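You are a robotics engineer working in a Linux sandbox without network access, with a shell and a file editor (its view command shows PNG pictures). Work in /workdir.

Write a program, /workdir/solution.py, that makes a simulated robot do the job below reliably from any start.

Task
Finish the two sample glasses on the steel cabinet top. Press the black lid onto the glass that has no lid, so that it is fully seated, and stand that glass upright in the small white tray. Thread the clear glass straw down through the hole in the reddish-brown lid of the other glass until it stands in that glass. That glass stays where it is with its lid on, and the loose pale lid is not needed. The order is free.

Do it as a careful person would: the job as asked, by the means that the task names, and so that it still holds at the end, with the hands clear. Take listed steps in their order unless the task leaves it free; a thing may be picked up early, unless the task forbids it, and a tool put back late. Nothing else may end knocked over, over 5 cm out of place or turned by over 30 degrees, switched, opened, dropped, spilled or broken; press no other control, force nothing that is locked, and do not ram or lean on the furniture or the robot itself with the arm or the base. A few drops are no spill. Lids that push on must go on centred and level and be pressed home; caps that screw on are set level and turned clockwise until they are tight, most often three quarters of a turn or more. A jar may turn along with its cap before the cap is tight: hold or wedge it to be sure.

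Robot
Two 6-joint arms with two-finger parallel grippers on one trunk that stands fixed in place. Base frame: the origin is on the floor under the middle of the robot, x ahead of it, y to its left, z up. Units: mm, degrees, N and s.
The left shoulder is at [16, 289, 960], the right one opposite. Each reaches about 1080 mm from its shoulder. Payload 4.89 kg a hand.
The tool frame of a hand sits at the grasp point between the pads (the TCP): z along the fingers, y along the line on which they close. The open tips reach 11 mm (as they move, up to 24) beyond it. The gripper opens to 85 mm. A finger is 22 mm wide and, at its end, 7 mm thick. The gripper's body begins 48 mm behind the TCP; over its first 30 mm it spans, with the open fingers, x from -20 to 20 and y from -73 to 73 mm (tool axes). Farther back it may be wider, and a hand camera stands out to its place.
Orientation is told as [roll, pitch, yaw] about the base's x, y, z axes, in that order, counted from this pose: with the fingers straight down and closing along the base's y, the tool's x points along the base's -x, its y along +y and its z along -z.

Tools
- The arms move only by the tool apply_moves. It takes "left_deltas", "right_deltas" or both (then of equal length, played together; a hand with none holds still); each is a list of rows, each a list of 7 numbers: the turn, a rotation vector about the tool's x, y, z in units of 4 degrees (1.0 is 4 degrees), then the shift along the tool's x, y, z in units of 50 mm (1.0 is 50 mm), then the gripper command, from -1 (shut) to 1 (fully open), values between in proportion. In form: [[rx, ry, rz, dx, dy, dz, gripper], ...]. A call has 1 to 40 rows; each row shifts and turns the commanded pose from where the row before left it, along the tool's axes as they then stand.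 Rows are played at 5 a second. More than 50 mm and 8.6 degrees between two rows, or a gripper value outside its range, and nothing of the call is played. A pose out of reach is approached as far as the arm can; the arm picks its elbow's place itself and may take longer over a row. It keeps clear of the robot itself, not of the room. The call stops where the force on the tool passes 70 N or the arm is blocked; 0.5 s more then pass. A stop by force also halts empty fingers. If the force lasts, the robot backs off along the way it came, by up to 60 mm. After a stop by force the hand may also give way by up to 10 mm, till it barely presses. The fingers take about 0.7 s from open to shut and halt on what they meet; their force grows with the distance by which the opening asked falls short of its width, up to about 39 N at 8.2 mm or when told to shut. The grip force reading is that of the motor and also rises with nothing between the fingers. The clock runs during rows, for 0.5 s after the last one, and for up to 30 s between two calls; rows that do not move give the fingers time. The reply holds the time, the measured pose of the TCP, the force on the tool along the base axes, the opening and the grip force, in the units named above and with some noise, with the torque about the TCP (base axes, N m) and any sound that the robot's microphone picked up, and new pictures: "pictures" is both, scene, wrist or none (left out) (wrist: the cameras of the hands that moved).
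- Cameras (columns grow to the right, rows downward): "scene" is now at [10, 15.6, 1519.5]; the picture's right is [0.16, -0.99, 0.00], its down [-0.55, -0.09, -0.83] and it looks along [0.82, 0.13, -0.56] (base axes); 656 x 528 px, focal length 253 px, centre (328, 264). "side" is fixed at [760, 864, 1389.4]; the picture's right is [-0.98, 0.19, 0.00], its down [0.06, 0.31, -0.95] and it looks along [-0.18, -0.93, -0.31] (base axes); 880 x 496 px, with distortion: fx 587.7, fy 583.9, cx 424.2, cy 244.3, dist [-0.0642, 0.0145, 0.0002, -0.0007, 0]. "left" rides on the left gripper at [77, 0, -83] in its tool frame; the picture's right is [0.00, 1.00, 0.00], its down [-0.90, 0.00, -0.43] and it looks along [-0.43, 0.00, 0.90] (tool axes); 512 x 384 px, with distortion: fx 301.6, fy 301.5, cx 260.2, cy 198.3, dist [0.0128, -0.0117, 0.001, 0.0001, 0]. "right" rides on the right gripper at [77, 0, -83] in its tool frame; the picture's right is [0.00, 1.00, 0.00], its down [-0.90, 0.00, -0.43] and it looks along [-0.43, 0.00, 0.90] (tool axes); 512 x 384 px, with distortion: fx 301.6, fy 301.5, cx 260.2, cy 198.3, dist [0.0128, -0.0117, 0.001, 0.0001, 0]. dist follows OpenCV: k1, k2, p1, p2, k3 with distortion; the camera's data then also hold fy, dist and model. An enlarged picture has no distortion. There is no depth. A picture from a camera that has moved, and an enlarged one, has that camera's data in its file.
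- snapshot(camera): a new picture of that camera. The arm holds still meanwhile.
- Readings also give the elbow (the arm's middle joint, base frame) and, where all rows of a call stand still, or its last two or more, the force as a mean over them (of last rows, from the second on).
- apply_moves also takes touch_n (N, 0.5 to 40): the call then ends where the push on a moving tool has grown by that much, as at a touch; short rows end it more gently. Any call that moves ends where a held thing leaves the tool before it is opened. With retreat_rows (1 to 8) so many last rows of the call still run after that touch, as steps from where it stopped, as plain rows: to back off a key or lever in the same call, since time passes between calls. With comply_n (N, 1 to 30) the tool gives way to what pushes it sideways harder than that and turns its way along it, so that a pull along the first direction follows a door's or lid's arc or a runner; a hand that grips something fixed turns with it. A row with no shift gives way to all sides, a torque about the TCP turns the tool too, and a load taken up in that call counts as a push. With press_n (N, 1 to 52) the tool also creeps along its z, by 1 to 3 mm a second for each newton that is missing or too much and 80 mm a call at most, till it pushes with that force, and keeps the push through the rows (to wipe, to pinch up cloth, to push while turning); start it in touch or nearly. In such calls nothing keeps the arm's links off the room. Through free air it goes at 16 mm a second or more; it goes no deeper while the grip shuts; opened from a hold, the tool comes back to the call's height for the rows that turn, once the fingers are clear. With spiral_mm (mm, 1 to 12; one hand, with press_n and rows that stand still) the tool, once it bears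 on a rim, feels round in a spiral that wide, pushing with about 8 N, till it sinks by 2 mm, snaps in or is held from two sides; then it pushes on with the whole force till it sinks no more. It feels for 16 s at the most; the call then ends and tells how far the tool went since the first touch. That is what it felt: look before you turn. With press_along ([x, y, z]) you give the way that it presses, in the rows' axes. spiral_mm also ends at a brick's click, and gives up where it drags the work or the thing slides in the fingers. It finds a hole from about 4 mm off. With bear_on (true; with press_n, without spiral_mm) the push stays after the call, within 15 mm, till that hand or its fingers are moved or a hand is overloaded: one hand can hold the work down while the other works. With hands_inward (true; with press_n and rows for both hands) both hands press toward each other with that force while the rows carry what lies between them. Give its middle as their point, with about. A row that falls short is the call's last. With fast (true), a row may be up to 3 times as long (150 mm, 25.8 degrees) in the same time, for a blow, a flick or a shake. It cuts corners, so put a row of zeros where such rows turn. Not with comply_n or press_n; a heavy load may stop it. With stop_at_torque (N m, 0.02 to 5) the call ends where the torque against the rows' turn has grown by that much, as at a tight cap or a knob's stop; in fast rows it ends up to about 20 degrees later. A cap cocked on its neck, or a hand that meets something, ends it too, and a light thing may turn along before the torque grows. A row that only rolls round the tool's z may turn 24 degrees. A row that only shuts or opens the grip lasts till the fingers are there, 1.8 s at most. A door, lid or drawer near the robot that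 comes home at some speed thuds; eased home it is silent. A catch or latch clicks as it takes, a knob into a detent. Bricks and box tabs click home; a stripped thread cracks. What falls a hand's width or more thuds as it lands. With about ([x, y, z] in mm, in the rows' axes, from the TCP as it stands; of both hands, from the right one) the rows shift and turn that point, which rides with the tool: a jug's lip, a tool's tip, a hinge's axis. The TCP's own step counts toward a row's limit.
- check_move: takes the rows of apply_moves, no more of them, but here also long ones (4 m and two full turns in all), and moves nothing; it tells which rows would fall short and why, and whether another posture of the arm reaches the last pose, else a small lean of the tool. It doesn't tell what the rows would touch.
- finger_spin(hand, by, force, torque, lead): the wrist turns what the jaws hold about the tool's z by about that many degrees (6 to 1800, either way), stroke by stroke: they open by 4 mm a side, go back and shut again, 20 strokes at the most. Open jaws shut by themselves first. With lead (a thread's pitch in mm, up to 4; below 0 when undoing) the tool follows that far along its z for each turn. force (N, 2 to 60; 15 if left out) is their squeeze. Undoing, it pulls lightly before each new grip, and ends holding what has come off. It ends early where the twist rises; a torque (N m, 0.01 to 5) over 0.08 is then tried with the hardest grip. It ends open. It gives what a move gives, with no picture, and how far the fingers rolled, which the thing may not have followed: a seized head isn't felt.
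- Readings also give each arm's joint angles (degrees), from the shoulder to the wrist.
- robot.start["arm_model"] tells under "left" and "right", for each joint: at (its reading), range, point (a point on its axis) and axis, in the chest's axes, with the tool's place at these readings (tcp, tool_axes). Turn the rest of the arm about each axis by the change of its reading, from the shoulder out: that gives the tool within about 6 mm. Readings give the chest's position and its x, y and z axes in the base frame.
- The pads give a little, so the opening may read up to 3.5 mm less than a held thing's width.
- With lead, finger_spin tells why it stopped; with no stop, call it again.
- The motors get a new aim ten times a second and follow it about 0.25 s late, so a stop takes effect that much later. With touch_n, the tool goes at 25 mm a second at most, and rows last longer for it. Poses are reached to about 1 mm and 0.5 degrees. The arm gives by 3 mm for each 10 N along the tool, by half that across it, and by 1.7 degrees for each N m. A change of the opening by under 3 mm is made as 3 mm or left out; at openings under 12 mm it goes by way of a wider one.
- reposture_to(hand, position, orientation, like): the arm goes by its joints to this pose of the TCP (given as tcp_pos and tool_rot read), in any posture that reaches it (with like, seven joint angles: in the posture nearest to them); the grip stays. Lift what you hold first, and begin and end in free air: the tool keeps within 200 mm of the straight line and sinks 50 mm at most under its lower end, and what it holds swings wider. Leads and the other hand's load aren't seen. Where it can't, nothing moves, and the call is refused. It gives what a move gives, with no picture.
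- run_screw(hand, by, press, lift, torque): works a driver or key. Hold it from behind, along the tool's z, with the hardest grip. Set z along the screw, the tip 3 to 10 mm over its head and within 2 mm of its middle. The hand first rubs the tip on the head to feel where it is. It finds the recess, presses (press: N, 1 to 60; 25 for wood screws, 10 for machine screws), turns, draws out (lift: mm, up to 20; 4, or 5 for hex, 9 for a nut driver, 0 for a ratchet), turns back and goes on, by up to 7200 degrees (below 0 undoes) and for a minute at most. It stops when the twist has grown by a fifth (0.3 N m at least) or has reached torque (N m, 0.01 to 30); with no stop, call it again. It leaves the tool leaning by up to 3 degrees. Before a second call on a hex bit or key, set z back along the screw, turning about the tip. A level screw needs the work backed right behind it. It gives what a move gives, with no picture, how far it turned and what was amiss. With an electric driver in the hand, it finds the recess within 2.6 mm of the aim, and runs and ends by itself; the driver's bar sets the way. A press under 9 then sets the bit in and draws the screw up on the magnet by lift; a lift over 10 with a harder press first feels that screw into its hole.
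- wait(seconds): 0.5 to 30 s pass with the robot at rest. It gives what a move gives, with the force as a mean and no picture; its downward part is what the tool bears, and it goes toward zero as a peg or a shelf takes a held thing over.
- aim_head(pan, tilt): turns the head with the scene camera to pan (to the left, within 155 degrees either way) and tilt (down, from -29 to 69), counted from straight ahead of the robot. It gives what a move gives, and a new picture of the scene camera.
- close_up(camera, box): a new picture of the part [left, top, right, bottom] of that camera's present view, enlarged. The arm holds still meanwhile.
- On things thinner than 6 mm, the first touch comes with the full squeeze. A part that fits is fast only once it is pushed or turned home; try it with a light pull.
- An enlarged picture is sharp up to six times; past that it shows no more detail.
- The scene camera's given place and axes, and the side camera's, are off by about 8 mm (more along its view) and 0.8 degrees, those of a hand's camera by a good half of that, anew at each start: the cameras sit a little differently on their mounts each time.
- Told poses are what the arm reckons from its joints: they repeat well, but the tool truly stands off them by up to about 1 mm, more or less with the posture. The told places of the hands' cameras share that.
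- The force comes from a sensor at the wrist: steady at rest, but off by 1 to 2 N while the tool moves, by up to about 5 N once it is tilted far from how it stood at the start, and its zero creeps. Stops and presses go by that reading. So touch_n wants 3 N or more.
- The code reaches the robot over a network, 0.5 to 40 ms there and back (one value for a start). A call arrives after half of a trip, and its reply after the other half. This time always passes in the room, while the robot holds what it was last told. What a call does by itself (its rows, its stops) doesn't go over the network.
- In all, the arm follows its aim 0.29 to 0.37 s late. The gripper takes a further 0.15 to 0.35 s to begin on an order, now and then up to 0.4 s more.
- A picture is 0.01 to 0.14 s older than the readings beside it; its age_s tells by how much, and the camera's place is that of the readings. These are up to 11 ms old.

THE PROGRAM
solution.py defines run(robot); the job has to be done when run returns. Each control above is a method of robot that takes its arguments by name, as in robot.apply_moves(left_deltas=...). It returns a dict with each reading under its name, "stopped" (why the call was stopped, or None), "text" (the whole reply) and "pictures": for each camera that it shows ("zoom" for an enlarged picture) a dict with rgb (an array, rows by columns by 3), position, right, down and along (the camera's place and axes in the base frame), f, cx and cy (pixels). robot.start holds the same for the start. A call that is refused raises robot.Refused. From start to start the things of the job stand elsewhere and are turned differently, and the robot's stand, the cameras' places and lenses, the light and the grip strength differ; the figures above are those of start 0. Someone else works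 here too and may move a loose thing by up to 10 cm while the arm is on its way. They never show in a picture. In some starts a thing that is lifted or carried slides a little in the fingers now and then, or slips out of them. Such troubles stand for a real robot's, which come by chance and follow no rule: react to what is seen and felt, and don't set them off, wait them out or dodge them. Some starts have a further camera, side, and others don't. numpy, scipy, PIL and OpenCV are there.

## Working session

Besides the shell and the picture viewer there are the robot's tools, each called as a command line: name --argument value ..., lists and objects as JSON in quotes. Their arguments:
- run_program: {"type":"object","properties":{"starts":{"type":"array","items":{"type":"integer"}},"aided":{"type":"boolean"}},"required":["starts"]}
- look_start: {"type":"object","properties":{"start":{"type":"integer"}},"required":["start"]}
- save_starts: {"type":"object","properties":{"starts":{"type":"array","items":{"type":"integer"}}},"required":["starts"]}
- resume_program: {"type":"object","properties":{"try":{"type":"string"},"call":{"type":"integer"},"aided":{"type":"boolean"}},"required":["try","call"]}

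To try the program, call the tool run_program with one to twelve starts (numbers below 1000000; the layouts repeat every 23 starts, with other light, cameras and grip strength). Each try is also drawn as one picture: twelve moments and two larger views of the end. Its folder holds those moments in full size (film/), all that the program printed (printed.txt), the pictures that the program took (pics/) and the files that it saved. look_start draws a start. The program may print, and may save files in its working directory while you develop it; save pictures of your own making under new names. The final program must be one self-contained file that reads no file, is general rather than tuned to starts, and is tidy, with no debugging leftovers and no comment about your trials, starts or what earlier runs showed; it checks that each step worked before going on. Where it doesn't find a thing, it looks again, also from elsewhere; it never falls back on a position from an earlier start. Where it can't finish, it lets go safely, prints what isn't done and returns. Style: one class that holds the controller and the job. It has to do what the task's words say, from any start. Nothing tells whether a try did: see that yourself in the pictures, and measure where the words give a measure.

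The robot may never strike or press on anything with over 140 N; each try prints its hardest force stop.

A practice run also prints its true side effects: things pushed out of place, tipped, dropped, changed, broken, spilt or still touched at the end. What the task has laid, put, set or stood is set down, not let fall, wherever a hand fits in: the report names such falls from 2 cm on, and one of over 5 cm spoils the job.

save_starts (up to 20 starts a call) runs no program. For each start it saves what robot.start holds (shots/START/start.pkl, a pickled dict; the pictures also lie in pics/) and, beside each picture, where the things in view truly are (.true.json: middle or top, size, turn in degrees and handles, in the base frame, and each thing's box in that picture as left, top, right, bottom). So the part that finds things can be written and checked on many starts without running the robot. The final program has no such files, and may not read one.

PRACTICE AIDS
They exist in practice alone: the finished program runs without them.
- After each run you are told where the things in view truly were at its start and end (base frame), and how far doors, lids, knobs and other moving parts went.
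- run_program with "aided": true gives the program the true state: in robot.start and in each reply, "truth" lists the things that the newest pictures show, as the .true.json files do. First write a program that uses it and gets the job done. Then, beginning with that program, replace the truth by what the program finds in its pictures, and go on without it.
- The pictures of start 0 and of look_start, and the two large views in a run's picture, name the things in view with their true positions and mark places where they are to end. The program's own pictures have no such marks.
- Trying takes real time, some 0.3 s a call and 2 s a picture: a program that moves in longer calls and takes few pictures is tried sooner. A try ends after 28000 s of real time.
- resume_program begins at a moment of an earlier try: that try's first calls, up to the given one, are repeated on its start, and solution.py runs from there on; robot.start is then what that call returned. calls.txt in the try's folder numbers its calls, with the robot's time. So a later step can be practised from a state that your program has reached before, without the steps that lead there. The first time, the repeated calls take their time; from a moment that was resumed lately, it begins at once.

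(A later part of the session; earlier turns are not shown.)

```bash
cd /workdir; cat src/a_head.py src/h_work.py src/g_straw.py; cat dev/full.py dev/b.sh dev/lg.sh
```

```text
"""Cap the open glass and stand it in the tray; thread the straw into the lidded glass."""
import itertools
import re

import cv2
import numpy as np
from scipy import ndimage, optimize
from scipy.spatial.transform import Rotation

HANDS = ("left", "right")
UP = np.array([0.0, 0.0, 1.0])
DOWN = np.diag([-1.0, 1.0, -1.0])
MIRROR = np.array([1.0, -1.0, 1.0])

# Sizes of the work (mm).
TABLE, CABINET = 911.0, (618.0, 600.0)
AHEAD = np.array([640.0, 40.0, TABLE + 40])
GLASS_RADIUS, GLASS_HEIGHT = 36.0, 148.0
CAP_RADIUS, CAP_HEIGHT, PLUG_LENGTH = 37.5, 33.0, 9.0
CAPPED_HEIGHT = GLASS_HEIGHT + CAP_HEIGHT - PLUG_LENGTH
LID_RADIUS, LID_TOP, HOLE_RADIUS = 35.0, 154.0, 4.85
TRAY_SIZE, TRAY_HEIGHT, TRAY_FLOOR = (125.0, 95.0), 12.0, 4.0
STRAW_LENGTH, STRAW_RADIUS = 200.0, 4.0
GLASS_FLOOR, FINGER_WIDTH = 4.0, 22.0

# How things are held: heights of the TCP over their feet, the tool's lean, and how high they are carried.
GRIP_HEIGHT, GRIP_DEPTH, GRIP_LEAN = 109.0, 3.0, 70.0
CAP_GRIP, STRAW_GRIP = 27.0, 20.0
PLUG = np.array([0.0, 0.0, CAP_GRIP])
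CARRY = 42.0

# For each thing: the height looked at, the camera's distance, and the least score that counts as seen.
SIGHTS = {"jar": (LID_TOP, 280, 0.2), "spare": (12, 300, 0.08), "cap": (CAP_HEIGHT, 230, 0.55),
          "glass": (GLASS_HEIGHT, 220, 0.45), "tray": (TRAY_HEIGHT, 330, 0.42), "straw": (STRAW_RADIUS, 300, 0.3)}


class Trouble(Exception):
    """A step did not work out."""


class NoWay(Trouble):
    """There is no room for a move; nothing was moved."""


def other_than(hand):
    return HANDS[hand == "left"]


def skew(a, b):
    """The angle, 0 to 90 degrees, between lines of two headings."""
    return np.abs((a - b + 90) % 180 - 90)


def turn(axis, degrees):
    """Rotation matrix about a unit vector."""
    return Rotation.from_rotvec(np.radians(degrees) * np.asarray(axis, float)).as_matrix()


def attitude(yaw, lean=0.0, roll=0.0):
    """Tool axes: fingers down, leant `lean` toward the heading `yaw`, rolled about themselves."""
    return turn(UP, yaw) @ turn([0, 1, 0], -lean) @ DOWN @ turn(UP, roll)


def heading(degrees):
    """Level unit vector."""
    return np.array([np.cos(np.radians(degrees)), np.sin(np.radians(degrees)), 0.0])


def unit(vector):
    return vector / np.linalg.norm(vector, axis=-1, keepdims=True)


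def at_height(point, z):
    return np.array([point[0], point[1], z], float)


def apart(a, b):
    """Level distance between two points."""
    return float(np.hypot(a[0] - b[0], a[1] - b[1]))


class Job:
    """The controller of both arms and the job that it does."""

    def __init__(self, robot):
        self.robot = robot
        self.state = robot.start
        self.rng = np.random.default_rng(0)
        self.aim = {hand: self.pose(hand) for hand in HANDS}
        self.jaws = {hand: 1.0 for hand in HANDS}
        self.load = {hand: np.zeros((0, 4)) for hand in HANDS}
        self.way_out, self.taken_from = {}, {}
        self.things, self.ruled_out = {}, {name: [] for name in SIGHTS}
        self.top, self.corners = TABLE, None
        self.surveyed = self.snapped = self.capped = False
        self.read_arm_model(robot.start)
        self.read_cameras(robot.start)


    # ------------------------------------------------------------------ the job

    def put_back(self, hand):
        """Set a hand's load down where it was taken from, or the glass where it stands."""
        name, (place, axes), spot = self.taken_from[hand]
        if name == "glass" and hand in self.way_out:
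            return self.leave_glass()
        self.withdraw(hand)
        self.travel(hand, place + CARRY * UP, axes, level=name != "straw")
        self.shift(hand, -(CARRY + 3) * UP, step=1.5, touch_n=3)
        self.things[name] = spot
        self.way_out[hand] = -95 * heading(self.grip_heading()) if name == "glass" else 60 * UP
        self.open(hand)

    def clear_hands(self):
        """Set down whatever is held and take both hands away."""
        for hand in HANDS[::-1]:
            if len(self.load[hand]):
                self.put_back(hand)
            elif hand in self.way_out:
                self.open(hand)
            self.withdraw(hand)
        for hand in HANDS[::-1]:
            self.park(hand)

    def attempt(self, step, tries):
        """Try a step, starting afresh after each trouble; tells whether it was done."""
        for _ in range(tries):
            try:
                step()
                return True
            except (Trouble, self.robot.Refused) as trouble:
                print(f"{step.__name__}: {trouble}")
            try:
                self.clear_hands()
                if self.surveyed:
                    self.scan([name for name in SIGHTS if name in self.wanted], self.overview())
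            except (Trouble, self.robot.Refused) as trouble:
                print(f"clearing up: {trouble}")
        return False

    def work(self):
        self.wanted = set(SIGHTS)
        undone = []
        if not self.attempt(self.survey, 3):
            return print("Not done: the things on the cabinet were not found.")
        if not self.attempt(self.cap_glass, 5):
            undone.append("the black lid is not seated")
        self.wanted.discard("cap")
        if not self.attempt(self.stand_in_tray, 4):
            undone.append("the glass does not stand in the tray")
        if not self.attempt(self.thread_straw, 6):
            undone.append("the straw is not threaded")
        self.attempt(self.clear_hands, 2)
        print("Not done: " + "; ".join(undone) + "." if undone else "Done.")

    # ------------------------------------------------------------------ the straw

    def straw_grip(self, end, lean, roll):
        """The tool pose that pinches the lying straw near one end, and the pinched point in tool axes."""
        straw = self.things["straw"]
        axes, along = attitude(straw[2] + end, lean, roll), heading(straw[2] + end)
        point = at_height(straw, self.top + STRAW_RADIUS) - (STRAW_LENGTH / 2 - STRAW_GRIP) * along
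        tips = self.finger_tips(0)
        drop = tips * np.cos(np.radians(lean)) + FINGER_WIDTH / 2 * np.sin(np.radians(lean))
        pinch = at_height((tips - 3) * axes[:, 2] - 0.3 * lean * along, STRAW_RADIUS - 1 - drop)
        return point - pinch, axes, pinch @ axes

    def plan_straw(self):
        """Hand, grip and upright attitude with the most room for picking up and threading the straw."""
        hole, plans = at_height(self.things["jar"], self.top + LID_TOP), []
        sunk = STRAW_LENGTH - STRAW_GRIP - LID_TOP + GLASS_FLOOR
        for hand, end, lean, roll in itertools.product(HANDS, (0, 180), (5, 15, 30), (0, 180)):
            place, axes, pinch = self.straw_grip(end, lean, roll)
            low = self.room_along(hand, [(place + 60 * UP, axes), (place, axes)], ignore=("straw", "table", "arm"), width=30)
            for yaw in range(-180, 180, 15) if low > 0 else ():
                upright = attitude(yaw, 90 - lean, 180 - roll)
                poses = [(hole + z * UP - upright @ pinch, upright) for z in (STRAW_LENGTH + 10, sunk)]
                poses.append((poses[1][0] - 50 * upright[:, 2], upright))
                high = self.room_along(hand, poses, ignore=("straw", "arm"), width=30)
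                merit = (min(low, 22) + min(high, 12) + 3 * min(low, high, 8) - lean / 6 - 2 * (hand == "left")
                         - abs(yaw - (-50 if hand == "left" else 50)) / 15)
                if high > 0:
                    plans.append((merit, hand, (end, lean, roll), upright))
        if not plans:
            raise NoWay("no hand has room to thread the straw")
        return max(plans, key=lambda plan: plan[0])[1:]

    def take_straw(self, hand, grip):
        """Pinch the straw near its end and lift it; tells the pinched point and the far tip in tool axes."""
        place, axes, pinch = self.straw_grip(*grip)
        self.grip(hand, 30)
        self.travel(hand, place + 60 * UP, axes)
        self.way_out[hand] = 50 * UP
        self.line(hand, place + 12 * UP, step=12)
        if self.line(hand, place - 5 * UP, step=1, touch_n=3):
            self.shift(hand, 1.5 * UP)
        self.note("pinch", self.pose(hand)[0] - place)
        if self.pose(hand)[0][2] > place[2] + 4.5:
            raise Trouble("the fingers came down on the straw")
        along = heading(self.things["straw"][2] + grip[0]) @ axes
        spheres = np.array([[*(pinch + s * along), 5] for s in np.linspace(0, STRAW_LENGTH - STRAW_GRIP - 5, 10)])
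        self.hold(hand, "straw", spheres, 5, 10)
        self.withdraw(hand)
        return pinch, pinch + (STRAW_LENGTH - STRAW_GRIP) * along

    def sight_tip(self, camera, hole):
        """The sight line, counted from the hole, on which a camera sees the straw's tip; or None."""
        picture = self.photo(camera, hole + 12 * UP, 55)
        seen = self.spot_hole(picture, hole, 20)
        if seen is None:
            return None
        tip, score = self.spot_tip(picture, seen, 12)
        self.note("tip", camera, seen - hole, tip - seen, score)
        eye = self.eye(picture)[0]
        return (eye - seen, unit(tip - eye)) if score > 0.4 else None

    def tip_from_hole(self, watcher, hole, anew):
        """Where the straw's tip is from the hole, by the head's and the free hand's cameras; or None."""
        rays = [ray for ray in [self.sight_tip("scene", hole)] if ray]
        for look in range(3):
            bearings = [np.degrees(np.arctan2(*direction[1::-1])) for _, direction in rays]
            if anew or look:
                self.view([watcher], hole + 12 * UP, 220, (40, 48),
                          lambda views: -8 * np.min([skew(views[:, 1], b) for b in bearings or [0]], 0).clip(0, 75))
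            rays += [ray for ray in [self.sight_tip(watcher, hole)] if ray]
            if not rays:
                return None
            if len(rays) > 1 and min(a[1] @ b[1] for a, b in itertools.combinations(rays, 2)) < 0.9:
                offset, miss = self.crossing(rays)
                self.note("offset", offset, miss)
                return offset if miss < 0.8 else None
        return None

    def steer_tip(self, hand, tip, goal):
        """Bring a point of the tool to a place, going by the measured pose."""
        for _ in range(8):
            place, axes = self.pose(hand)
            error = goal - place - axes @ tip
            if np.hypot(*error[:2]) < 0.25 and abs(error[2]) < 1.5:
                return
            self.shift(hand, error * (1 if np.linalg.norm(error) > 2 else 0.7), step=3)

    def start_straw(self, hand, tip, hole):
        """Aim the straw's tip at the hole by sight and slip it in; tells where the tip is in tool axes."""
        anew, lowered, bumps = True, 0, 0
        for _ in range(16):
            offset = self.tip_from_hole(other_than(hand), hole, anew)
            anew = offset is None
            if offset is None:
                if lowered > 30:
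                    break
                touched = self.shift(hand, -8 * UP, step=1, touch_n=3)
                lowered += 8
                if touched:
                    self.shift(hand, 13 * UP, step=3)
                continue
            place, axes = self.pose(hand)
            tip = (hole + offset - place) @ axes
            if np.hypot(*offset[:2]) < 0.5 + 0.2 * bumps and offset[2] < 15:
                self.steer_tip(hand, tip, hole + 2.5 * UP + 0.5 * (bumps > 0) * heading(137 * bumps))
                if not self.shift(hand, -18 * UP, step=1, touch_n=3):
                    return tip
                self.note("bump", self.pose(hand)[0] + self.pose(hand)[1] @ tip - hole)
                bumps += 1
                self.shift(hand, 4 * UP, step=2)
            self.steer_tip(hand, tip, hole + 11 * UP)
        raise Trouble("the straw's tip does not find the hole")

    def thread_straw(self):
        """Thread the straw down through the hole in the reddish lid till it stands on the glass's floor."""
        self.locate("jar")
        self.locate("straw")
        hand, grip, upright = self.plan_straw()
        self.park(other_than(hand))
        pinch, tip = self.take_straw(hand, grip)
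        hole = at_height(self.things["jar"], self.top + LID_TOP)
        self.travel(hand, hole + 20 * UP - upright @ tip, upright)
        self.way_out[hand] = 50 * UP
        tip = self.start_straw(hand, tip, hole)
        place, axes = self.pose(hand)
        down, left = axes @ unit(tip - pinch), (place + axes @ tip)[2] - self.top - GLASS_FLOOR
        self.note("entered", down, left, np.linalg.norm(tip - pinch))
        self.way_out[hand] = -(left + 45) * down
        if not self.shift(hand, (left - 10) * down, step=4, touch_n=4):
            self.shift(hand, 16 * down, step=1, touch_n=3)
        now, axes = self.pose(hand)
        short = (now + axes @ tip)[2] - self.top - GLASS_FLOOR
        self.note("short", short)
        if short > 15:
            self.way_out[hand] = place - now - 45 * down
            raise Trouble("the straw sticks in the hole")
        self.shift(hand, UP)
        self.way_out[hand] = -50 * axes[:, 2] + 10 * UP
        self.open(hand)
        self.withdraw(hand)
        self.things["standing straw"] = hole
LOG=open('log.txt','w')
def _note(s,*a):
    print('%3d %.0fs'%(s.ncall,s.state['clock']),*[round(float(x),2) if isinstance(x,(float,np.floating)) else x for x in a],file=LOG,flush=True)
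Job.note=_note; Job.ncall=0
_call=Job.call
def _c(s,name,**k):
    s.ncall+=1; r=_call(s,name,**k)
    for l in r['text'].split('\n'):
        if 'heard' in l or 'leant' in l or ('stopped' in l and 'as much as was asked' not in l): s.note('!!',l[:150])
    return r
Job.call=_c
_print=print
def print(*a,**k):
    _print(*a,**k)
    if 'file' not in k: _print('>>',*a,file=LOG,flush=True)
def run(robot):
    Job(robot).work()
#!/bin/bash
# b.sh runfile [params]
cd /workdir; cat src/[a-y]_*.py dev/aid.py dev/$1.py | sed "s/PARAMS/$2/" > solution.py
#!/bin/bash
# lg.sh run [grep-pattern]
for d in /workdir/runs/$1*; do echo "== ${d##*/}"; grep -E "${2:->>|!!}" $d/log.txt | cut -c1-${3:-170}; done
```

```bash
cd /workdir; cat src/b_kin.py src/c_move.py src/d_look.py
```

```text
    # ------------------------------------------------------------------ kinematics

    def read_arm_model(self, start):
        """Link sizes of the right arm; the left one is its mirror image."""
        model = start["arm_model"]["right"]
        point, axis = np.array(model["point"]), np.array(model["axis"])
        across = axis[1]
        self.base = point[0] + start["chest position"]
        self.offsets = (point[[1, 3, 5]] - point[0]) @ across
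        self.links = (np.linalg.norm(np.cross(point[3] - point[1], across)), np.linalg.norm(point[4] - point[3]),
                      abs((point[6] - point[5]) @ axis[5]), abs((model["tcp"] - point[5]) @ axis[6]))
        self.limits = np.delete(np.array(model["range"]), 2, axis=0)

    def solve(self, hand, places, axes):
        """Joint angles, spare travel (degrees) and arm spheres for a series of tool poses."""
        places, axes = np.reshape(places, (-1, 3)), np.reshape(axes, (-1, 3, 3))
        side = MIRROR if hand == "left" else np.ones(3)
        tool_x, tool_z = axes[:, :, 0] * side, axes[:, :, 2] * side
        upper, fore, link, tool = self.links
        wrist = places * side - tool * tool_z - self.base
        spread = np.maximum(np.hypot(wrist[:, 0], wrist[:, 1]), self.offsets[2] + 1)
        pan = np.arctan2(wrist[:, 1], wrist[:, 0]) - np.arcsin(self.offsets[2] / spread)
        out = np.stack([np.cos(pan), np.sin(pan), 0 * pan], 1)
        across = np.cross(UP, out)
        bend = np.arccos(np.clip((tool_z * across).sum(1), -1, 1))
        pitch = np.arctan2(-(tool_z * out).sum(1), -tool_z[:, 2])
        ahead = np.cos(pitch)[:, None] * out - np.sin(pitch)[:, None] * UP
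        knuckle = wrist - link * ahead
        reach, rise = (knuckle * out).sum(1), knuckle[:, 2]
        cosine = (reach ** 2 + rise ** 2 - upper ** 2 - fore ** 2) / (2 * upper * fore)
        elbow = np.arccos(np.clip(cosine, -1, 1))
        lift = np.arctan2(reach, rise) - np.arctan2(fore * np.sin(elbow), upper + fore * np.cos(elbow))
        roll = np.arctan2((tool_x * np.cross(ahead, tool_z)).sum(1), -(tool_x * ahead).sum(1))
        angles = np.degrees(np.stack([pan, lift, elbow, lift + elbow - pitch, bend, roll], 1))
        angles[:, 3] = (angles[:, 3] + 76) % 360 - 76
        spare = np.minimum(angles - self.limits[:, 0], self.limits[:, 1] - angles).min(1) - 4
        spare = np.minimum.reduce([spare, angles[:, 2] - 16, angles[:, 4] - 14, (spread - 200) / 4])

        joint = upper * (np.sin(lift)[:, None] * out + np.cos(lift)[:, None] * UP)
        inner = (self.offsets[1] - self.offsets[2]) * across + knuckle
        limbs = [(self.offsets[0] * across, joint + self.offsets[0] * across, 6, 64),
                 (joint, inner, 8, 50), (inner - 20 * across, knuckle, 4, 47),
                 (knuckle - 20 * ahead, wrist, 3, 47), (wrist - 20 * tool_z, wrist + 125 * tool_z, 5, 45)]
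        centres = np.concatenate([np.linspace(a, b, n, axis=1) for a, b, n, _ in limbs], 1)
        radii = np.concatenate([[r] * n for _, _, n, r in limbs])
        return angles, spare, (centres + self.base) * side, radii

    @staticmethod
    def finger_tips(width):
        """How far the finger tips reach beyond the TCP at an opening."""
        return 11 + 13 * np.sqrt(max(0.0, 1 - (width / 85) ** 2))

    def spheres(self, hand, places, axes, width=None, load=None):
        """Joint angles, spare travel and the spheres that cover arm, gripper, camera and load."""
        places, axes = np.reshape(places, (-1, 3)), np.reshape(axes, (-1, 3, 3))
        width = self.state[hand + "_grip_width"] if width is None else width
        half, tip = width / 2, self.finger_tips(width)
        finger = [[6, half + 4, tip - 6, 6], [-6, half + 4, tip - 6, 6], [0, half + 3, tip - 22, 12],
                  [0, half + 9, tip - 45, 15], [0, 35 + half / 2, -60, 20], [0, 36, -85, 24]]
        body = [[0, 0, -75, 28], [0, 0, -105, 40], [80, 0, -93, 30], [55, 0, -115, 22]]
        parts = np.vstack([body, finger, finger * np.array([1, -1, 1, 1]),
                           self.load[hand] if load is None else load])
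        angles, spare, centres, radii = self.solve(hand, places, axes)
        held = places[:, None] + np.einsum("nij,kj->nki", axes, parts[:, :3])
        return angles, spare, np.concatenate([centres, held], 1), np.concatenate([radii, parts[:, 3]])

    def posts(self, ignore):
        """The things on the cabinet and the robot's mast as upright cylinders (x, y, radius, top)."""
        posts = [[0.0, 0.0, 80.0, 1620.0]]
        shapes = {"glass": (GLASS_RADIUS + 2, CAPPED_HEIGHT),
                  "jar": (GLASS_RADIUS, LID_TOP), "cap": (CAP_RADIUS, CAP_HEIGHT),
                  "spare": (LID_RADIUS, 15.0), "tray": (72.0, TRAY_HEIGHT),
                  "standing straw": (GLASS_RADIUS, STRAW_LENGTH + 10)}
        for name, thing in self.things.items():
            if name in ignore:
                continue
            if name == "straw":
                posts += [[*(thing[:2] + s * heading(thing[2])[:2]), 10.0, self.top + 2 * STRAW_RADIUS]
                          for s in np.linspace(-92, 92, 11)]
            else:
                posts.append([thing[0], thing[1], shapes[name][0], self.top + shapes[name][1]])
        return np.array(posts)

    def inside(self, points):
        """How far points lie inside the cabinet's top."""
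        inward = unit(np.cross(np.roll(self.corners, -1, 0) - self.corners, UP))
        return (points @ inward.T - (self.corners * inward).sum(1)).min(-1)

    def room(self, hand, places, axes, ignore=(), other_pose=None, **hand_shape):
        """Joint angles and the least room (mm) around the arm at each pose; below 0 where it can't be."""
        angles, spare, centres, radii = self.spheres(hand, places, axes, **hand_shape)
        posts = self.posts(ignore)
        beside = np.linalg.norm(centres[:, :, None, :2] - posts[:, :2], axis=-1) - posts[:, 2]
        above = centres[:, :, None, 2] - posts[:, 3]
        gaps = np.hypot(np.maximum(beside, 0), np.maximum(above, 0)) + np.minimum(np.maximum(beside, above), 0)
        gaps = gaps.min(2)
        floor = centres[:, :, 2] - self.top + (radii < 21) * (30 if "table" in ignore else 0)
        gaps = np.minimum(gaps, np.where(centres[:, :, 0] > 120, floor, np.inf))
        if not self.surveyed:
            gaps[:, 14:] = np.minimum(gaps[:, 14:], floor[:, 14:] - LID_TOP)
        if self.corners is not None:
            normal = unit(np.cross(self.corners[3] - self.corners[2], UP))
            gaps = np.minimum(gaps, (centres - self.corners[2]) @ normal - (8 if self.surveyed else 30))
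        own = np.linalg.norm(centres[:, 26:, None] - centres[:, None, :14], axis=-1) - radii[:14]
        gaps[:, 26:] = np.minimum(gaps[:, 26:], own.min(2) - 28)
        if "arm" not in ignore:
            other = other_than(hand)
            _, _, others, sizes = self.spheres(other, *(other_pose or self.pose(other)))
            near = np.linalg.norm(centres[:, :, None] - others[0], axis=-1) - sizes - 15 * (sizes > 25)
            gaps = np.minimum(gaps, near.min(2))
        return angles, np.minimum((gaps - radii).min(1), np.where(spare > 0, 15 + 2 * spare, spare - 1))

    @staticmethod
    def between(start, goal, step=30.0, degrees=6.0, about=np.zeros(3)):
        """Poses after `start` up to `goal`; the tool's point `about` goes in a straight line."""
        (p0, r0), (p1, r1) = start, goal
        swing = Rotation.from_matrix(r0.T @ r1).as_rotvec()
        count = int(max(1, np.ceil(np.linalg.norm(p1 - p0) / step - 1e-6),
                        np.ceil(np.degrees(np.linalg.norm(swing)) / degrees - 1e-6)))
        share = np.arange(1, count + 1)[:, None] / count
        axes = r0 @ Rotation.from_rotvec(share * swing).as_matrix()
        a0, a1 = p0 + r0 @ about, p1 + r1 @ about
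        return a0 + share * (a1 - a0) - axes @ about, axes

    def room_along(self, hand, poses, **options):
        """The least room on straight legs through the poses; below 0 where a joint would jump."""
        legs = [self.between(a, b, 20.0, 5.0) for a, b in zip(poses, poses[1:])]
        places = np.concatenate([[poses[0][0]]] + [leg[0] for leg in legs])
        axes = np.concatenate([[poses[0][1]]] + [leg[1] for leg in legs])
        angles, room = self.room(hand, places, axes, **options)
        return room.min() if np.abs(np.diff(angles, axis=0)).max(initial=0) < 25 else -100.0

    def pose_at(self, hand, angles):
        """Tool poses for a series of joint angles."""
        pan, lift, elbow, wrist, bend, roll = np.radians(angles).T[:, :, None]
        out = np.hstack([np.cos(pan), np.sin(pan), 0 * pan])
        across = np.cross(UP, out)
        pitch = lift + elbow - wrist
        ahead = np.cos(pitch) * out - np.sin(pitch) * UP
        tool_z = np.sin(bend) * np.cross(ahead, -across) + np.cos(bend) * across
        tool_x = np.sin(roll) * np.cross(ahead, tool_z) - np.cos(roll) * ahead
        upper, fore, link, tool = self.links
        places = (self.base + self.offsets[2] * across + link * ahead + tool * tool_z
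                  + (upper * np.sin(lift) + fore * np.sin(lift + elbow)) * out
                  + (upper * np.cos(lift) + fore * np.cos(lift + elbow)) * UP)
        side = MIRROR if hand == "left" else np.ones(3)
        tool_x, tool_z = tool_x * side, tool_z * side
        return places * side, np.stack([tool_x, np.cross(tool_z, tool_x), tool_z], 2)

    def route(self, hand, goal, level=False, ignore=()):
        """Poses on a free way to the goal; a level way keeps the load upright, and low if it can."""
        start = self.aim[hand]
        angles, room = self.room(hand, [start[0], goal[0]], [start[1], goal[1]], ignore)
        need = min(18.0, room.min() - 2)
        if room[1] < -2:
            raise NoWay(f"the {hand} hand has no room at {np.round(goal[0])}")
        count = 1 + int(np.abs(angles[1] - angles[0]).max() // 25)
        share = np.linspace(0, 1, count + 1)[:, None]
        swing = Rotation.from_matrix(start[1].T @ goal[1]).as_rotvec()
        ways = [(start[0] + share * (goal[0] - start[0]), start[1] @ Rotation.from_rotvec(share * swing).as_matrix())]
        if not level:
            ways.append(self.pose_at(hand, angles[0] + share * (angles[1] - angles[0])))
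        refusals = 0
        for trial in range(900):
            places, axes = ways[trial % len(ways)]
            detour = np.zeros((2, 3))
            if trial >= len(ways):
                size = min(30 + 1.5 * trial, 200)
                detour = self.rng.normal(0, 0.5 * size, (2, 3))
                detour[:, 2] = 0 if level and trial < 400 else self.rng.uniform(0, 1.5 * size, 2)
            places = places + (1 - share) * detour[0] + share * detour[1]
            poses = [start, *zip(places, axes), goal]
            if self.room_along(hand, poses, ignore=ignore) >= need - max(0, trial - 600) / 25:
                rows = self.rows(hand, *zip(*poses[1:]))
                if "fall short" not in self.call("check_move", **{hand + "_deltas": rows})["text"]:
                    return poses[1:]
                refusals += 1
                if refusals > 12:
                    break
        raise NoWay(f"the {hand} hand finds no free way to {np.round(goal[0])}")

    # ------------------------------------------------------------------ motion

    def call(self, name, **arguments):
        reply = getattr(self.robot, name)(**arguments)
        if "left_tcp_pos" in reply:
            self.state = reply
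        self.snapped |= bool(re.search("heard:.*snap", reply["text"]))
        return reply

    def pose(self, hand):
        """The measured place and axes of a tool."""
        angles = self.state[hand + "_tool_rot"]
        return (np.array(self.state[hand + "_tcp_pos"], float),
                Rotation.from_euler("xyz", angles, degrees=True).as_matrix() @ DOWN)

    def width(self, hand):
        return self.state[hand + "_grip_width"]

    def rows(self, hand, places, axes):
        """The rows that lead from the commanded pose through the given ones."""
        rows, (before, turned) = [], self.aim[hand]
        for place, frame in zip(places, axes):
            swing = Rotation.from_matrix(turned.T @ frame).as_rotvec(degrees=True)
            rows.append([*map(float, swing / 4), *map(float, turned.T @ (place - before) / 50), self.jaws[hand]])
            before, turned = place, frame
        return rows

    def play(self, hand, places, axes, **options):
        """Send a hand through the poses, one a row. Tells why it was stopped, or None."""
        for first in range(0, len(places), 40):
            part = places[first:first + 40], axes[first:first + 40]
            reply = self.call("apply_moves", **{hand + "_deltas": self.rows(hand, *part)}, **options)
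            stopped = reply["stopped"] or ("out of reach" if "out of reach" in reply["text"] else None)
            self.aim[hand] = self.pose(hand) if stopped else (part[0][-1], part[1][-1])
            if len(self.load[hand]) and ("left the tool" in (stopped or "") or self.width(hand) < 4):
                self.load[hand] = np.zeros((0, 4))
                raise Trouble(f"the load slipped out of the {hand} hand")
            if stopped:
                return stopped
        return None

    def line(self, hand, place, axes=None, step=30.0, degrees=6.0, about=np.zeros(3), **options):
        """Move a hand in a straight line. Tells why it was stopped, or None."""
        goal = (np.array(place, float), self.aim[hand][1] if axes is None else axes)
        return self.play(hand, *self.between(self.aim[hand], goal, step, degrees, about), **options)

    def shift(self, hand, offset, **options):
        return self.line(hand, self.aim[hand][0] + offset, **options)

    def settle(self, hand, place, axes, within=0.5):
        """Bring the measured pose of a free hand onto the wanted one."""
        for _ in range(4):
            now, turned = self.pose(hand)
            off = np.degrees(Rotation.from_matrix(turned.T @ axes).magnitude())
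            self.aim[hand] = (now, turned)
            if np.linalg.norm(now - place) < within and off < 0.3:
                return
            self.line(hand, place, axes)

    def travel(self, hand, place, axes, level=False, ignore=()):
        """Take a hand through free air to a pose."""
        goal = (np.array(place, float), axes)
        poses = [self.aim[hand], *self.route(hand, goal, level, ignore)]
        pace = (22.0, 5.0) if len(self.load[hand]) else (42.0, 7.5)
        legs = [self.between(a, b, *pace) for a, b in zip(poses, poses[1:] + [goal])]
        stopped = self.play(hand, *(np.concatenate(part) for part in zip(*legs)))
        now, turned = self.pose(hand)
        miss = np.linalg.norm(now - goal[0]) + 100 * Rotation.from_matrix(turned.T @ axes).magnitude()
        if stopped or miss > 25:
            self.aim[hand] = (now, turned)
            raise Trouble(f"the {hand} hand did not get through: {stopped}")
        if miss > 3:
            self.settle(hand, *goal, within=1.5)

    def grip(self, hand, width):
        """Set the opening (0 is the full squeeze) and tell the opening reached."""
        self.jaws[hand] = float(np.clip(width / 42.5 - 1, -1, 1))
        self.rest(hand)
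        return self.width(hand)

    def rest(self, hand, rows=3):
        """Hold still; tells the mean force and torque at the wrist."""
        self.call("apply_moves", **{hand + "_deltas": [[0, 0, 0, 0, 0, 0, self.jaws[hand]]] * rows})
        return np.array(self.state[hand + "_wrist_force"]), np.array(self.state[hand + "_wrist_torque"])

    def idle(self, hand):
        return hand not in self.way_out and not len(self.load[hand])

    def park(self, hand):
        """Take an idle hand out of the way and out of the head's sight line."""
        side = 1 if hand == "left" else -1
        place = np.array([300, side * 330, 1260])
        if self.idle(hand) and np.linalg.norm(self.aim[hand][0] - place) > 20:
            self.travel(hand, place, attitude(-side * 10))

    def hold(self, hand, name, spheres, low, high):
        """Shut the fingers on a thing of a known width; from here on it counts as the hand's load."""
        if not low < self.grip(hand, 0) < high:
            raise Trouble(f"the {hand} hand missed the {name}")
        self.load[hand], self.taken_from[hand] = spheres, (name, self.aim[hand], self.things.pop(name))

    def open(self, hand):
        """Open the fingers round what stands between them."""
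        self.load[hand] = np.zeros((0, 4))
        self.grip(hand, 85 if self.width(hand) > 30 else 30)

    def withdraw(self, hand):
        """Take a hand back out by the way that it came in."""
        if hand in self.way_out:
            self.shift(hand, self.way_out.pop(hand), step=12)

    def best_of(self, hand, options, enough=25.0, least=0.0, **shape):
        """Of (cost, poses) options the poses with room enough and the least cost."""
        here = self.solve(hand, *self.aim[hand])[0][0]
        best, choice = -np.inf, None
        for cost, poses in options:
            room = self.room_along(hand, poses, **shape)
            effort = np.abs(self.solve(hand, *poses[0])[0][0] - here).max()
            merit = min(room, enough) - cost - effort / 60
            if room > least and merit > best:
                best, choice = merit, poses
        if choice is None:
            raise NoWay(f"the {hand} hand finds no room to work")
        return choice

    # ------------------------------------------------------------------ cameras

    def read_cameras(self, start):
        """Lenses of all cameras, and where the hand cameras are said to sit in their tool frames."""
        self.lens, self.mount, self.trim = {}, {}, {}
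        for name in ("scene", *HANDS):
            picture = start["pictures"][name]
            self.lens[name] = {key: picture[key] for key in ("f", "cx", "cy")} | {"size": picture["rgb"].shape[1::-1]}
            self.trim[name] = np.zeros(6)
            frame = np.column_stack([picture[key] for key in ("right", "down", "along")])
            place, axes = self.pose(name) if name in HANDS else (np.zeros(3), np.eye(3))
            self.mount[name] = (axes.T @ (np.array(picture["position"]) - place),
                                Rotation.from_matrix(axes.T @ frame).as_matrix())

    def camera_pose(self, name):
        place, axes = self.pose(name) if name in HANDS else (np.zeros(3), np.eye(3))
        return place + axes @ self.mount[name][0], axes @ self.mount[name][1]

    def photo(self, name, target=None, radius=None):
        """A picture of a camera's whole view, or of so many mm round a point."""
        lens = self.lens[name]
        size = np.array(lens["size"], float)
        middle, half = size / 2, size / 2
        if target is not None:
            place, frame = self.camera_pose(name)
            seen = (target - place) @ frame
            half = half * np.clip(radius * lens["f"] / max(seen[2], 1) / half[1], 1 / 6, 1)
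            middle = np.clip(lens["f"] * seen[:2] / max(seen[2], 1) + [lens["cx"], lens["cy"]], half, size - half)
        box = [int(round(edge)) for edge in (*(middle - half), *(middle + half))]
        picture = self.call("close_up", camera=name, box=box)["pictures"]["zoom"]
        picture = {"camera": name, "rgb": picture["rgb"], "f": picture["f"],
                   "centre": np.array([picture["cx"], picture["cy"]]), "place": np.array(picture["position"], float),
                   "frame": np.column_stack([picture[key] for key in ("right", "down", "along")])}
        return picture | {"open": self.past_fingers(picture, *self.pose(name)) if name in HANDS
                          else np.ones(picture["rgb"].shape[:2], np.uint8)}

    def past_fingers(self, picture, place, axes):
        """Which pixels of a hand camera's picture its own fingers leave open."""
        width = self.width(picture["camera"])
        mask = np.ones(picture["rgb"].shape[:2], np.uint8)
        for side in (1, -1):
            finger = [[x, side * (width / 2 + y), z] for x in (-15, 15)
                      for y, z in ((-4, self.finger_tips(width) + 5), (12, self.finger_tips(width) + 5), (-4, -45), (36, -45))]
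            outline = self.pixels(picture, place + np.array(finger) @ axes.T)
            cv2.fillConvexPoly(mask, cv2.convexHull(outline.astype(np.int32)), 0)
        return mask

    def viewpoints(self, hand, target, distance, elevations, roomy=25.0):
        """Tool poses with room from which the hand's camera faces a point: places, axes, bearings, efforts."""
        grid = np.array([(e, a, r) for e in elevations for a in range(0, 360, 20) for r in range(0, 360, 30)], float)
        frames = Rotation.from_euler("ZYZ", np.column_stack([grid[:, 1], -90 - grid[:, 0], grid[:, 2]]), True).as_matrix()
        axes = frames @ self.mount[hand][1].T
        places = target - distance * frames[:, :, 2] - axes @ self.mount[hand][0]
        usable = self.solve(hand, places, axes)[1] > 5
        places, axes, grid = places[usable], axes[usable], grid[usable]
        angles, room = self.room(hand, places, axes)
        effort = np.abs(angles - self.solve(hand, *self.aim[hand])[0]) @ [1, 1, 0.7, 0.5, 0.5, 0.3]
        free = room > roomy
        return places[free], axes[free], grid[free], effort[free]

    def view(self, hands, target, distance, elevations=(85, 72, 60), dislike=lambda bearings: -4 * bearings[:, 0]):
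        """Bring the camera of the first hand that can do so to face a point, by default from steeply above."""
        for stretch, hand in itertools.product((1.0, 1.3, 1.7), filter(self.idle, hands)):
            self.park(other_than(hand))
            places, axes, bearings, effort = self.viewpoints(hand, target, stretch * distance, elevations)
            for best in np.argsort(effort + dislike(bearings))[:3] if len(places) else ():
                try:
                    self.travel(hand, places[best], axes[best])
                    return hand
                except NoWay:
                    continue
        raise NoWay("no hand finds a place to look from")

    def bearing(self, hand):
        """Elevation, heading and roll (degrees) of a hand camera's view, as `viewpoints` counts them."""
        yaw, pitch, roll = Rotation.from_matrix(self.camera_pose(hand)[1]).as_euler("ZYZ", degrees=True)
        return np.array([pitch - 90, yaw + 180, roll + 180])

    def turn_head(self, pan, tilt):
        picture = self.call("aim_head", pan=pan, tilt=tilt)["pictures"]["scene"]
        frame = np.column_stack([picture[key] for key in ("right", "down", "along")])
        self.mount["scene"] = (np.array(picture["position"]), frame)
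```

```bash
cd /workdir; cat src/d_survey.py; cat dev/aid.py | head -60
```

```text
    # ------------------------------------------------------------------ finding things

    def spot(self, name, pictures, near, reach):
        """Where pictures show a thing within reach of a point, or None."""
        picture = pictures[-1]
        least, by_head = SIGHTS[name][2], picture["camera"] == "scene"
        if name == "straw":
            place, score = self.spot_straw(pictures, near, reach)
        elif name == "tray":
            place, score = self.spot_tray(picture, near, reach)
        elif name in ("jar", "spare"):
            place, score = self.spot_lid(picture, near, reach, name)
        elif by_head and (name == "cap" or self.capped):
            (place, score), least = self.spot_lid(picture, near, reach, name), 0.18
        else:
            place, score = self.spot_round(picture, near, reach, name)
            if score > least and not by_head:
                place = self.concentric(picture, place, place[2], 28, 39)[0]
        self.note("spot", name, picture["camera"], place, score)
        return place if score > least else None

    def overview(self):
        """The head's picture of the whole top, with idle hands out of its way."""
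        for hand in HANDS:
            self.park(hand)
        return self.photo("scene", AHEAD if self.corners is None else self.corners.mean(0) + 40 * UP, 400)

    def scan(self, names, picture):
        """Note where the head's picture shows these things."""
        for name in names:
            known = self.things.get(name)
            place = self.spot(name, [picture], *((self.corners.mean(0), 420) if known is None else (known, 130)))
            if place is not None and (known is None or apart(place, known) > 20 or not self.surveyed):
                self.things[name] = place

    def sweep(self, name):
        """Look for a thing with the hand cameras, quarter by quarter of the top."""
        middle = self.corners.mean(0)
        for corner in self.corners:
            target = (middle + corner) / 2 + SIGHTS[name][0] * UP
            try:
                hand = self.view(HANDS[::1 if target[1] > 40 else -1], target, 400, (70, 55))
            except NoWay:
                continue
            place = self.spot(name, [self.photo(hand)], target, 230)
            if place is not None:
                self.things[name] = place
                return

    def inspect(self, name, hands):
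        """Look at where a thing is thought to be from close by; tells where it shows, or None."""
        height, distance, _ = SIGHTS[name]
        guess = self.things[name]
        target, pictures = at_height(guess, self.top + height), []
        if name == "straw":
            for slant in (50, 10):
                hand = self.view(hands, target, distance, (45, 55),
                                 lambda bearings: 8 * np.abs(skew(bearings[:, 1], guess[2]) - slant) + 3 * bearings[:, 0])
                pictures.append(self.photo(hand, target, 130))
        else:
            pictures.append(self.photo(self.view(hands, target, distance), target, 130))
        return self.spot(name, pictures, guess, 125)

    def locate(self, name, hands=HANDS[::-1]):
        """Find a thing and make sure of its place from close by."""
        misses = 0
        while misses < 4:
            if name not in self.things and misses < 3:
                self.scan([name], self.overview())
            if name not in self.things:
                self.sweep(name)
            if name not in self.things:
                break
            guess, place = self.things[name], self.inspect(name, hands)
            if place is None:
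                self.ruled_out[name] += [guess] * (misses > 0)
                del self.things[name]
                misses += 1
                continue
            self.things[name], self.ruled_out[name] = place, []
            if apart(place, guess) < 25:
                return place
            misses += 0.5
        self.ruled_out[name] = []
        raise Trouble(f"the {name} was not found")

    def calibrate(self):
        """Sight the hole in the reddish lid from all round, which gives its place and the hand cameras' mounts."""
        sightings, wide = [], []
        for hand in HANDS:
            used = []

            def likeness(bearings):
                gaps = [np.minimum(np.abs((bearings - before + 180) % 360 - 180) @ [1, 0.6, 0.8], 100) for before in used]
                return -6 * np.min(gaps, 0) if used else -4 * bearings[:, 0]

            for distance in (330, 210, 430, 250, 380):
                target = at_height(self.things["jar"], self.top + LID_TOP)
                self.view([hand], target, distance, (80, 62, 45), likeness)
                used.append(self.bearing(hand))
                picture = self.photo(hand, target, 70 if sightings else 100)
                hole = self.spot_hole(picture, target, 70)
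                if hole is not None:
                    self.things["jar"] = hole
                    sightings.append((picture, hole))
                if distance in (330, 430):
                    wide.append(self.photo(hand))
        if min(sum(picture["camera"] == hand for picture, _ in sightings) for hand in HANDS) < 4:
            raise Trouble("the hole in the reddish lid was not seen")
        hole, miss = self.fit_cameras(sightings)
        self.note("calibrated", hole, miss)
        if miss > 3:
            raise Trouble("the views of the reddish lid disagree")
        self.things["jar"], self.top = hole, hole[2] - LID_TOP
        return wide

    def survey(self):
        """Find the cabinet and all that stands on it."""
        self.turn_head(3, 45)
        picture = self.overview()
        outline, score = self.fit_cabinet([picture], np.array([*AHEAD[:2], 45]), 200, 20)
        if score < 0.25:
            raise Trouble("the cabinet was not found")
        self.scan(["jar", "spare", "cap", "tray"], picture)
        told = [(corner, 0.15) for corner in self.corners]
        self.locate("jar")
        wide = self.calibrate()
        self.fit_cabinet(wide, outline, 50, 4)
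        matches = [(seen, corner, weight) for (seen, weight), corner in zip(told, self.corners)]
        lid = self.things["jar"] - 2 * UP
        self.fit_head(picture, matches + [(self.spot_lid(picture, lid, 70, "jar")[0], lid, 0.5)])
        self.scan(["spare", "cap", "tray", "glass", "straw"], picture)
        self.locate("glass", HANDS)
        self.surveyed = True

np.set_printoptions(precision=2,suppress=True,linewidth=170)
NAMES=dict(glass='drinking glass',jar='dark-lidded drinking glass',cap='black plastic lid',tray='white weighing tray',straw='glass straw')
class Aided(Job):
    def tru(s,cam='side'):
        try: r=s.call('snapshot',camera=cam)
        except s.robot.Refused: r=s.call('snapshot',camera='scene')
        return {t['name']:t for t in r.get('truth',[])}
    def know(s):
        th={t['name']:t for t in s.robot.start.get('truth',[])}
        for k,name in NAMES.items():
            if name in th:
                t=th[name]; c=t.get('centre') or t['top']; s.things[k]=np.array([c[0],c[1],t['yaw']])
    def table(s,lid):
        c=np.array([lid[0]-219,lid[1]+64,911.]); u,v=heading(45)*618,heading(-45)*600
        s.corners=np.array([c,c+u,c+u+v,c+v])
    def show(s,*keys,cam='left'):
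        t=s.tru(cam); return [(t[NAMES[k]]['centre'],t[NAMES[k]]['tilt'],t[NAMES[k]]['yaw']) if NAMES[k] in t else None for k in keys]
    def lidsetup(s):
        s.jaws={'left':-1.,'right':-1.}
        g,l=s.show('glass','cap',cam='right'); s.c=np.array([g[0][0],g[0][1],0.]); s.a=np.array([0,0,27.]); s.z0=1059.
        p,R=s.pose('right'); s.c[:2]-=np.array(l[0][:2])-(p+R@[0,0,11])[:2]
    def P(s,yaw,z,off,al,**k):
        R=attitude(yaw)@turn([1,0,0],al); low=turn(UP,yaw)@[0,1,0]
        return s.line('right',s.c+[0,0,s.z0+z]+off*low-R@s.a,R,about=s.a,**k)
    def zp(s): p,R=s.pose('right'); return (p+R@s.a)[2]-s.z0
    def rep(s,tag=''):
        g,l=s.show('glass','cap',cam='right'); F=s.state['right_wrist_force']; T=s.state['right_wrist_torque']; R=s.pose('right')[1]
        f=R.T@F
        return '%s%.1f/%d,%d F%.0f(%.0f,%.0f) T%.1f g%d r%d'%(tag,s.zp(),l[0][2]-1075,l[1],F[2],f[0],f[1],T[2],g[2],l[2]-g[2])
```

run_program --starts '[0,6,2,13]'

```text
start 0: the program ran to its end; ended at 1192 s after 809 calls; force stops 0; side effects: glass tipped; picture: runs/110_start0/film.png
truly, at the start (base frame, mm): drinking glass middle [620.0, 218.0, 985.0], turned 93.0 degrees; white weighing tray top [831.0, 170.0, 913.0], turned -104.0 degrees; glass straw middle [578.0, -61.0, 915.0], turned 103.0 degrees; dark-lidded drinking glass middle [711.0, -165.0, 985.0], turned -178.0 degrees; black plastic lid middle [460.0, 35.0, 927.0], turned -45.0 degrees; dark bamboo lid middle [711.0, -165.0, 1058.0], turned -178.0 degrees
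truly, at the end (base frame, mm): drinking glass middle [906.0, 162.0, 955.0], turned 82.0 degrees; white weighing tray top [831.0, 170.0, 913.0], turned -104.0 degrees; glass straw middle [669.0, -58.0, 915.0], turned 49.0 degrees; dark-lidded drinking glass middle [711.0, -165.0, 985.0], turned -178.0 degrees
truly, parts that move: top supply cabinet drawer slides from 0 (shut) to 475 (open) mm: 0 at the start, 0 to 0 on the way, 0 at the end; second supply cabinet drawer slides from 0 (shut) to 475 (open) mm: 0 at the start, 0 to 0 on the way, 0 at the end
stand_in_tray: the glass does not stand in the left hand
stand_in_tray: the glass was not found
stand_in_tray: the glass was not found
stand_in_tray: the glass was not found
thread_straw: the left hand missed the straw
thread_straw: the load slipped out of the left hand
thread_straw: the straw's tip does not find the hole
clearing up: the load slipped out of the left hand
thread_straw: the straw's tip does not find the hole
thread_straw: the straw's tip does not find the hole
thread_straw: the straw's tip does not find the hole
Not done: the glass does not stand in the tray; the straw is not threaded.

start 6: the program ran to its end; ended at 1221 s after 780 calls; force stops 0; side effects: glass tipped; straw is still touched; picture: runs/110_start6/film.png
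truly, at the start (base frame, mm): drinking glass middle [572.0, -67.0, 985.0], turned -12.0 degrees; white weighing tray top [905.0, 221.0, 913.0], turned -100.0 degrees; glass straw middle [653.0, -173.0, 915.0], turned -127.0 degrees; dark-lidded drinking glass middle [773.0, 104.0, 985.0], turned 108.0 degrees; black plastic lid middle [460.0, 36.0, 927.0], turned -45.0 degrees
truly, at the end (base frame, mm): drinking glass middle [775.0, 178.0, 947.0], turned -81.0 degrees; white weighing tray top [914.0, 221.0, 913.0], turned -104.0 degrees; glass straw middle [775.0, 105.0, 1221.0], turned 46.0 degrees; dark-lidded drinking glass middle [773.0, 104.0, 985.0], turned 108.0 degrees; dark bamboo lid middle [773.0, 104.0, 1058.0], turned 108.0 degrees; black plastic lid middle [694.0, 165.0, 948.0], turned 99.0 degrees; bamboo lid middle [875.0, 41.0, 919.0], turned -45.0 degrees; weighing tray middle [914.0, 221.0, 917.0], turned -104.0 degrees; top supply cabinet drawer middle [618.0, 160.0, 779.0], slid to 0.0 (shut 0.0, open 475.0)
truly, parts that move: top supply cabinet drawer slides from 0 (shut) to 475 (open) mm: 0 at the start, 0 to 0 on the way, 0 at the end; second supply cabinet drawer slides from 0 (shut) to 475 (open) mm: 0 at the start, 0 to 0 on the way, 0 at the end
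cap_glass: the glass does not stand in the left hand
stand_in_tray: the glass does not stand in the left hand
stand_in_tray: the glass was not found
stand_in_tray: the glass was not found
stand_in_tray: the glass was not found
thread_straw: the straw's tip does not find the hole
clearing up: the left hand has no room at [ 604. -237.  980.]
thread_straw: the straw was not found
clearing up: the left hand has no room at [ 604. -237.  980.]
thread_straw: the straw was not found
clearing up: the left hand has no room at [ 604. -237.  980.]
thread_straw: no hand has room to thread the straw
clearing up: the left hand has no room at [ 604. -237.  980.]
thread_straw: no hand has room to thread the straw
clearing up: the left hand has no room at [ 604. -237.  980.]
thread_straw: the straw was not found
clearing up: the left hand has no room at [ 604. -237.  980.]
clear_hands: the left hand has no room at [ 604. -237.  980.]
clearing up: the left hand has no room at [ 604. -237.  980.]
clear_hands: the left hand has no room at [ 604. -237.  980.]
clearing up: the left hand has no room at [ 604. -237.  980.]
Not done: the glass does not stand in the tray; the straw is not threaded.

start 2: the program ran to its end; ended at 517 s after 321 calls; force stops 0; side effects: none; picture: runs/110_start2/film.png
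truly, at the start (base frame, mm): drinking glass middle [619.0, 246.0, 985.0], turned -163.0 degrees; white weighing tray top [831.0, 127.0, 913.0], turned -123.0 degrees; glass straw middle [729.0, -266.0, 915.0], turned 62.0 degrees; dark-lidded drinking glass middle [697.0, -137.0, 985.0], turned 101.0 degrees; black plastic lid middle [530.0, -35.0, 927.0], turned -45.0 degrees; dark bamboo lid middle [697.0, -137.0, 1058.0], turned 101.0 degrees
truly, at the end (base frame, mm): drinking glass middle [834.0, 127.0, 989.0], turned 130.0 degrees; white weighing tray top [831.0, 127.0, 913.0], turned -123.0 degrees; glass straw middle [729.0, -266.0, 915.0], turned 62.0 degrees; dark-lidded drinking glass middle [697.0, -137.0, 985.0], turned 101.0 degrees
truly, parts that move: top supply cabinet drawer slides from 0 (shut) to 475 (open) mm: 0 at the start, 0 to 0 on the way, 0 at the end; second supply cabinet drawer slides from 0 (shut) to 475 (open) mm: 0 at the start, 0 to 0 on the way, 0 at the end
thread_straw: no hand has room to thread the straw
thread_straw: no hand has room to thread the straw
thread_straw: no hand has room to thread the straw
thread_straw: no hand has room to thread the straw
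thread_straw: no hand has room to thread the straw
thread_straw: no hand has room to thread the straw
Not done: the straw is not threaded.

start 13: the program ran to its end; ended at 738 s after 464 calls; force stops 0; side effects: none; picture: runs/110_start13/film.png
truly, at the start (base frame, mm): drinking glass middle [541.0, -101.0, 985.0], turned 117.0 degrees; white weighing tray top [615.0, 322.0, 913.0], turned -42.0 degrees; glass straw middle [769.0, -78.0, 915.0], turned -109.0 degrees; dark-lidded drinking glass middle [756.0, 168.0, 985.0], turned -17.0 degrees; black plastic lid middle [460.0, -35.0, 927.0], turned -45.0 degrees
truly, at the end (base frame, mm): drinking glass middle [618.0, 322.0, 989.0], turned 61.0 degrees; white weighing tray top [615.0, 322.0, 913.0], turned -42.0 degrees; glass straw middle [757.0, 168.0, 1015.0], turned -171.0 degrees; dark-lidded drinking glass middle [758.0, 169.0, 985.0], turned -17.0 degrees
truly, parts that move: top supply cabinet drawer slides from 0 (shut) to 475 (open) mm: 0 at the start, 0 to 0 on the way, 0 at the end; second supply cabinet drawer slides from 0 (shut) to 475 (open) mm: 0 at the start, 0 to 0 on the way, 0 at the end
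cap_glass: the glass's rim was not seen
cap_glass: the glass's rim was not seen
cap_glass: the glass's rim was not seen
cap_glass: the glass's rim was not seen
cap_glass: the glass's rim was not seen
Not done: the black lid is not seated.
```

```bash
cd /workdir; dev/lg.sh 110_start0 '>>|!!|stood|rim|twist|sunk|pressed|tray|spot glass' 220 | head -50
```

```text
== 110_start0
  6 6s spot tray scene [824.82 166.01  76.  ] 0.82
 48 77s spot tray scene [829.19 169.91  77.  ] 0.85
 48 77s spot glass scene [619.93 217.72 911.32] 0.53
 53 89s spot glass left [622.61 218.66 911.32] 0.69
 70 115s spot tray right [832.81 167.61  75.  ] 0.65
 78 129s spot glass left [619.12 215.6  911.32] 0.69
 88 152s stood 1.88 [-1.2, 0.5, -0.3] [0.01, 0.0, 0.07]
 93 160s spot glass right [559.96 157.04 911.32] 0.49
 99 166s rim [ 560.4   155.88 1056.32] 0.33
102 172s rim [ 560.3   153.91 1056.32] 0.37
137 272s twist -0.5 -1.2 -1.2 -1.5 -1.5 -1.4 -1.3 -1.4 -1.7 -2.0 -2.4 -2.7 -3.1 -3.3 -3.5 [0.84 6.7  0.  ]
143 279s sunk 3.9
160 303s !! heard: snap
188 341s pressed [0.98 1.18 0.98 0.98] True
192 347s spot tray right [833.16 171.65  76.  ] 0.54
196 351s spot glass right [ 560.71  162.61 1080.32] 0.4
>> stand_in_tray: the glass does not stand in the left hand
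203 364s spot glass scene [ 563.92  158.24 1071.32] 0.32
203 364s spot tray scene [834.38 168.62  76.  ] 0.71
206 371s spot tray right [833.6  167.49  76.  ] 0.54
211 382s spot glass left [ 559.61  156.37 1080.32] 0.91
218 395s spot glass left [ 559.36  156.29 1080.32] 0.92
229 413s tray again [-3.19  0.86 -1.  ] 0.68
230 416s stood 31.38 [-0.3, 0.7, -0.4] [-0.04, -0.14, 0.02]
235 427s spot glass left [ 836.09  170.75 1080.32] 0.27
239 433s spot glass scene [ 789.71  116.55 1071.32] 0.17
242 438s spot glass left [ 348.25   13.95 1080.32] 0.3
245 440s spot glass left [ 864.5   197.92 1080.32] 0.48
248 443s spot glass left [ 852.54  186.29 1080.32] 0.31
251 448s spot glass scene [ 789.94  116.77 1071.32] 0.18
254 453s spot glass left [ 284.38   80.07 1080.32] 0.29
257 455s spot glass left [ 737.57  210.07 1080.32] 0.43
260 458s spot glass left [ 940.13  150.28 1080.32] 0.41
265 468s spot glass right [ 790.35  -34.98 1080.32] 0.34
>> stand_in_tray: the glass was not found
268 473s spot glass scene [ 790.02  116.52 1071.32] 0.18
268 473s spot tray scene [828.94 169.9   76.  ] 0.84
271 480s spot tray right [832.73 166.61  75.  ] 0.44
274 486s spot glass scene [ 789.78  116.24 1071.32] 0.18
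277 491s spot glass left [ 346.75   14.36 1080.32] 0.3
280 493s spot glass left [ 863.66  198.23 1080.32] 0.48
287 500s spot glass left [ 852.02  185.93 1080.32] 0.32
291 505s spot glass scene [ 789.79  116.28 1071.32] 0.18
294 510s spot glass left [ 346.85   14.51 1080.32] 0.3
297 512s spot glass left [ 862.71  198.5  1080.32] 0.48
300 516s spot glass left [ 850.75  185.39 1080.32] 0.32
303 521s spot glass scene [ 789.71  116.75 1071.32] 0.17
306 525s spot glass left [ 345.93   15.57 1080.32] 0.31
309 528s spot glass left [ 736.98  210.32 1080.32] 0.4
```

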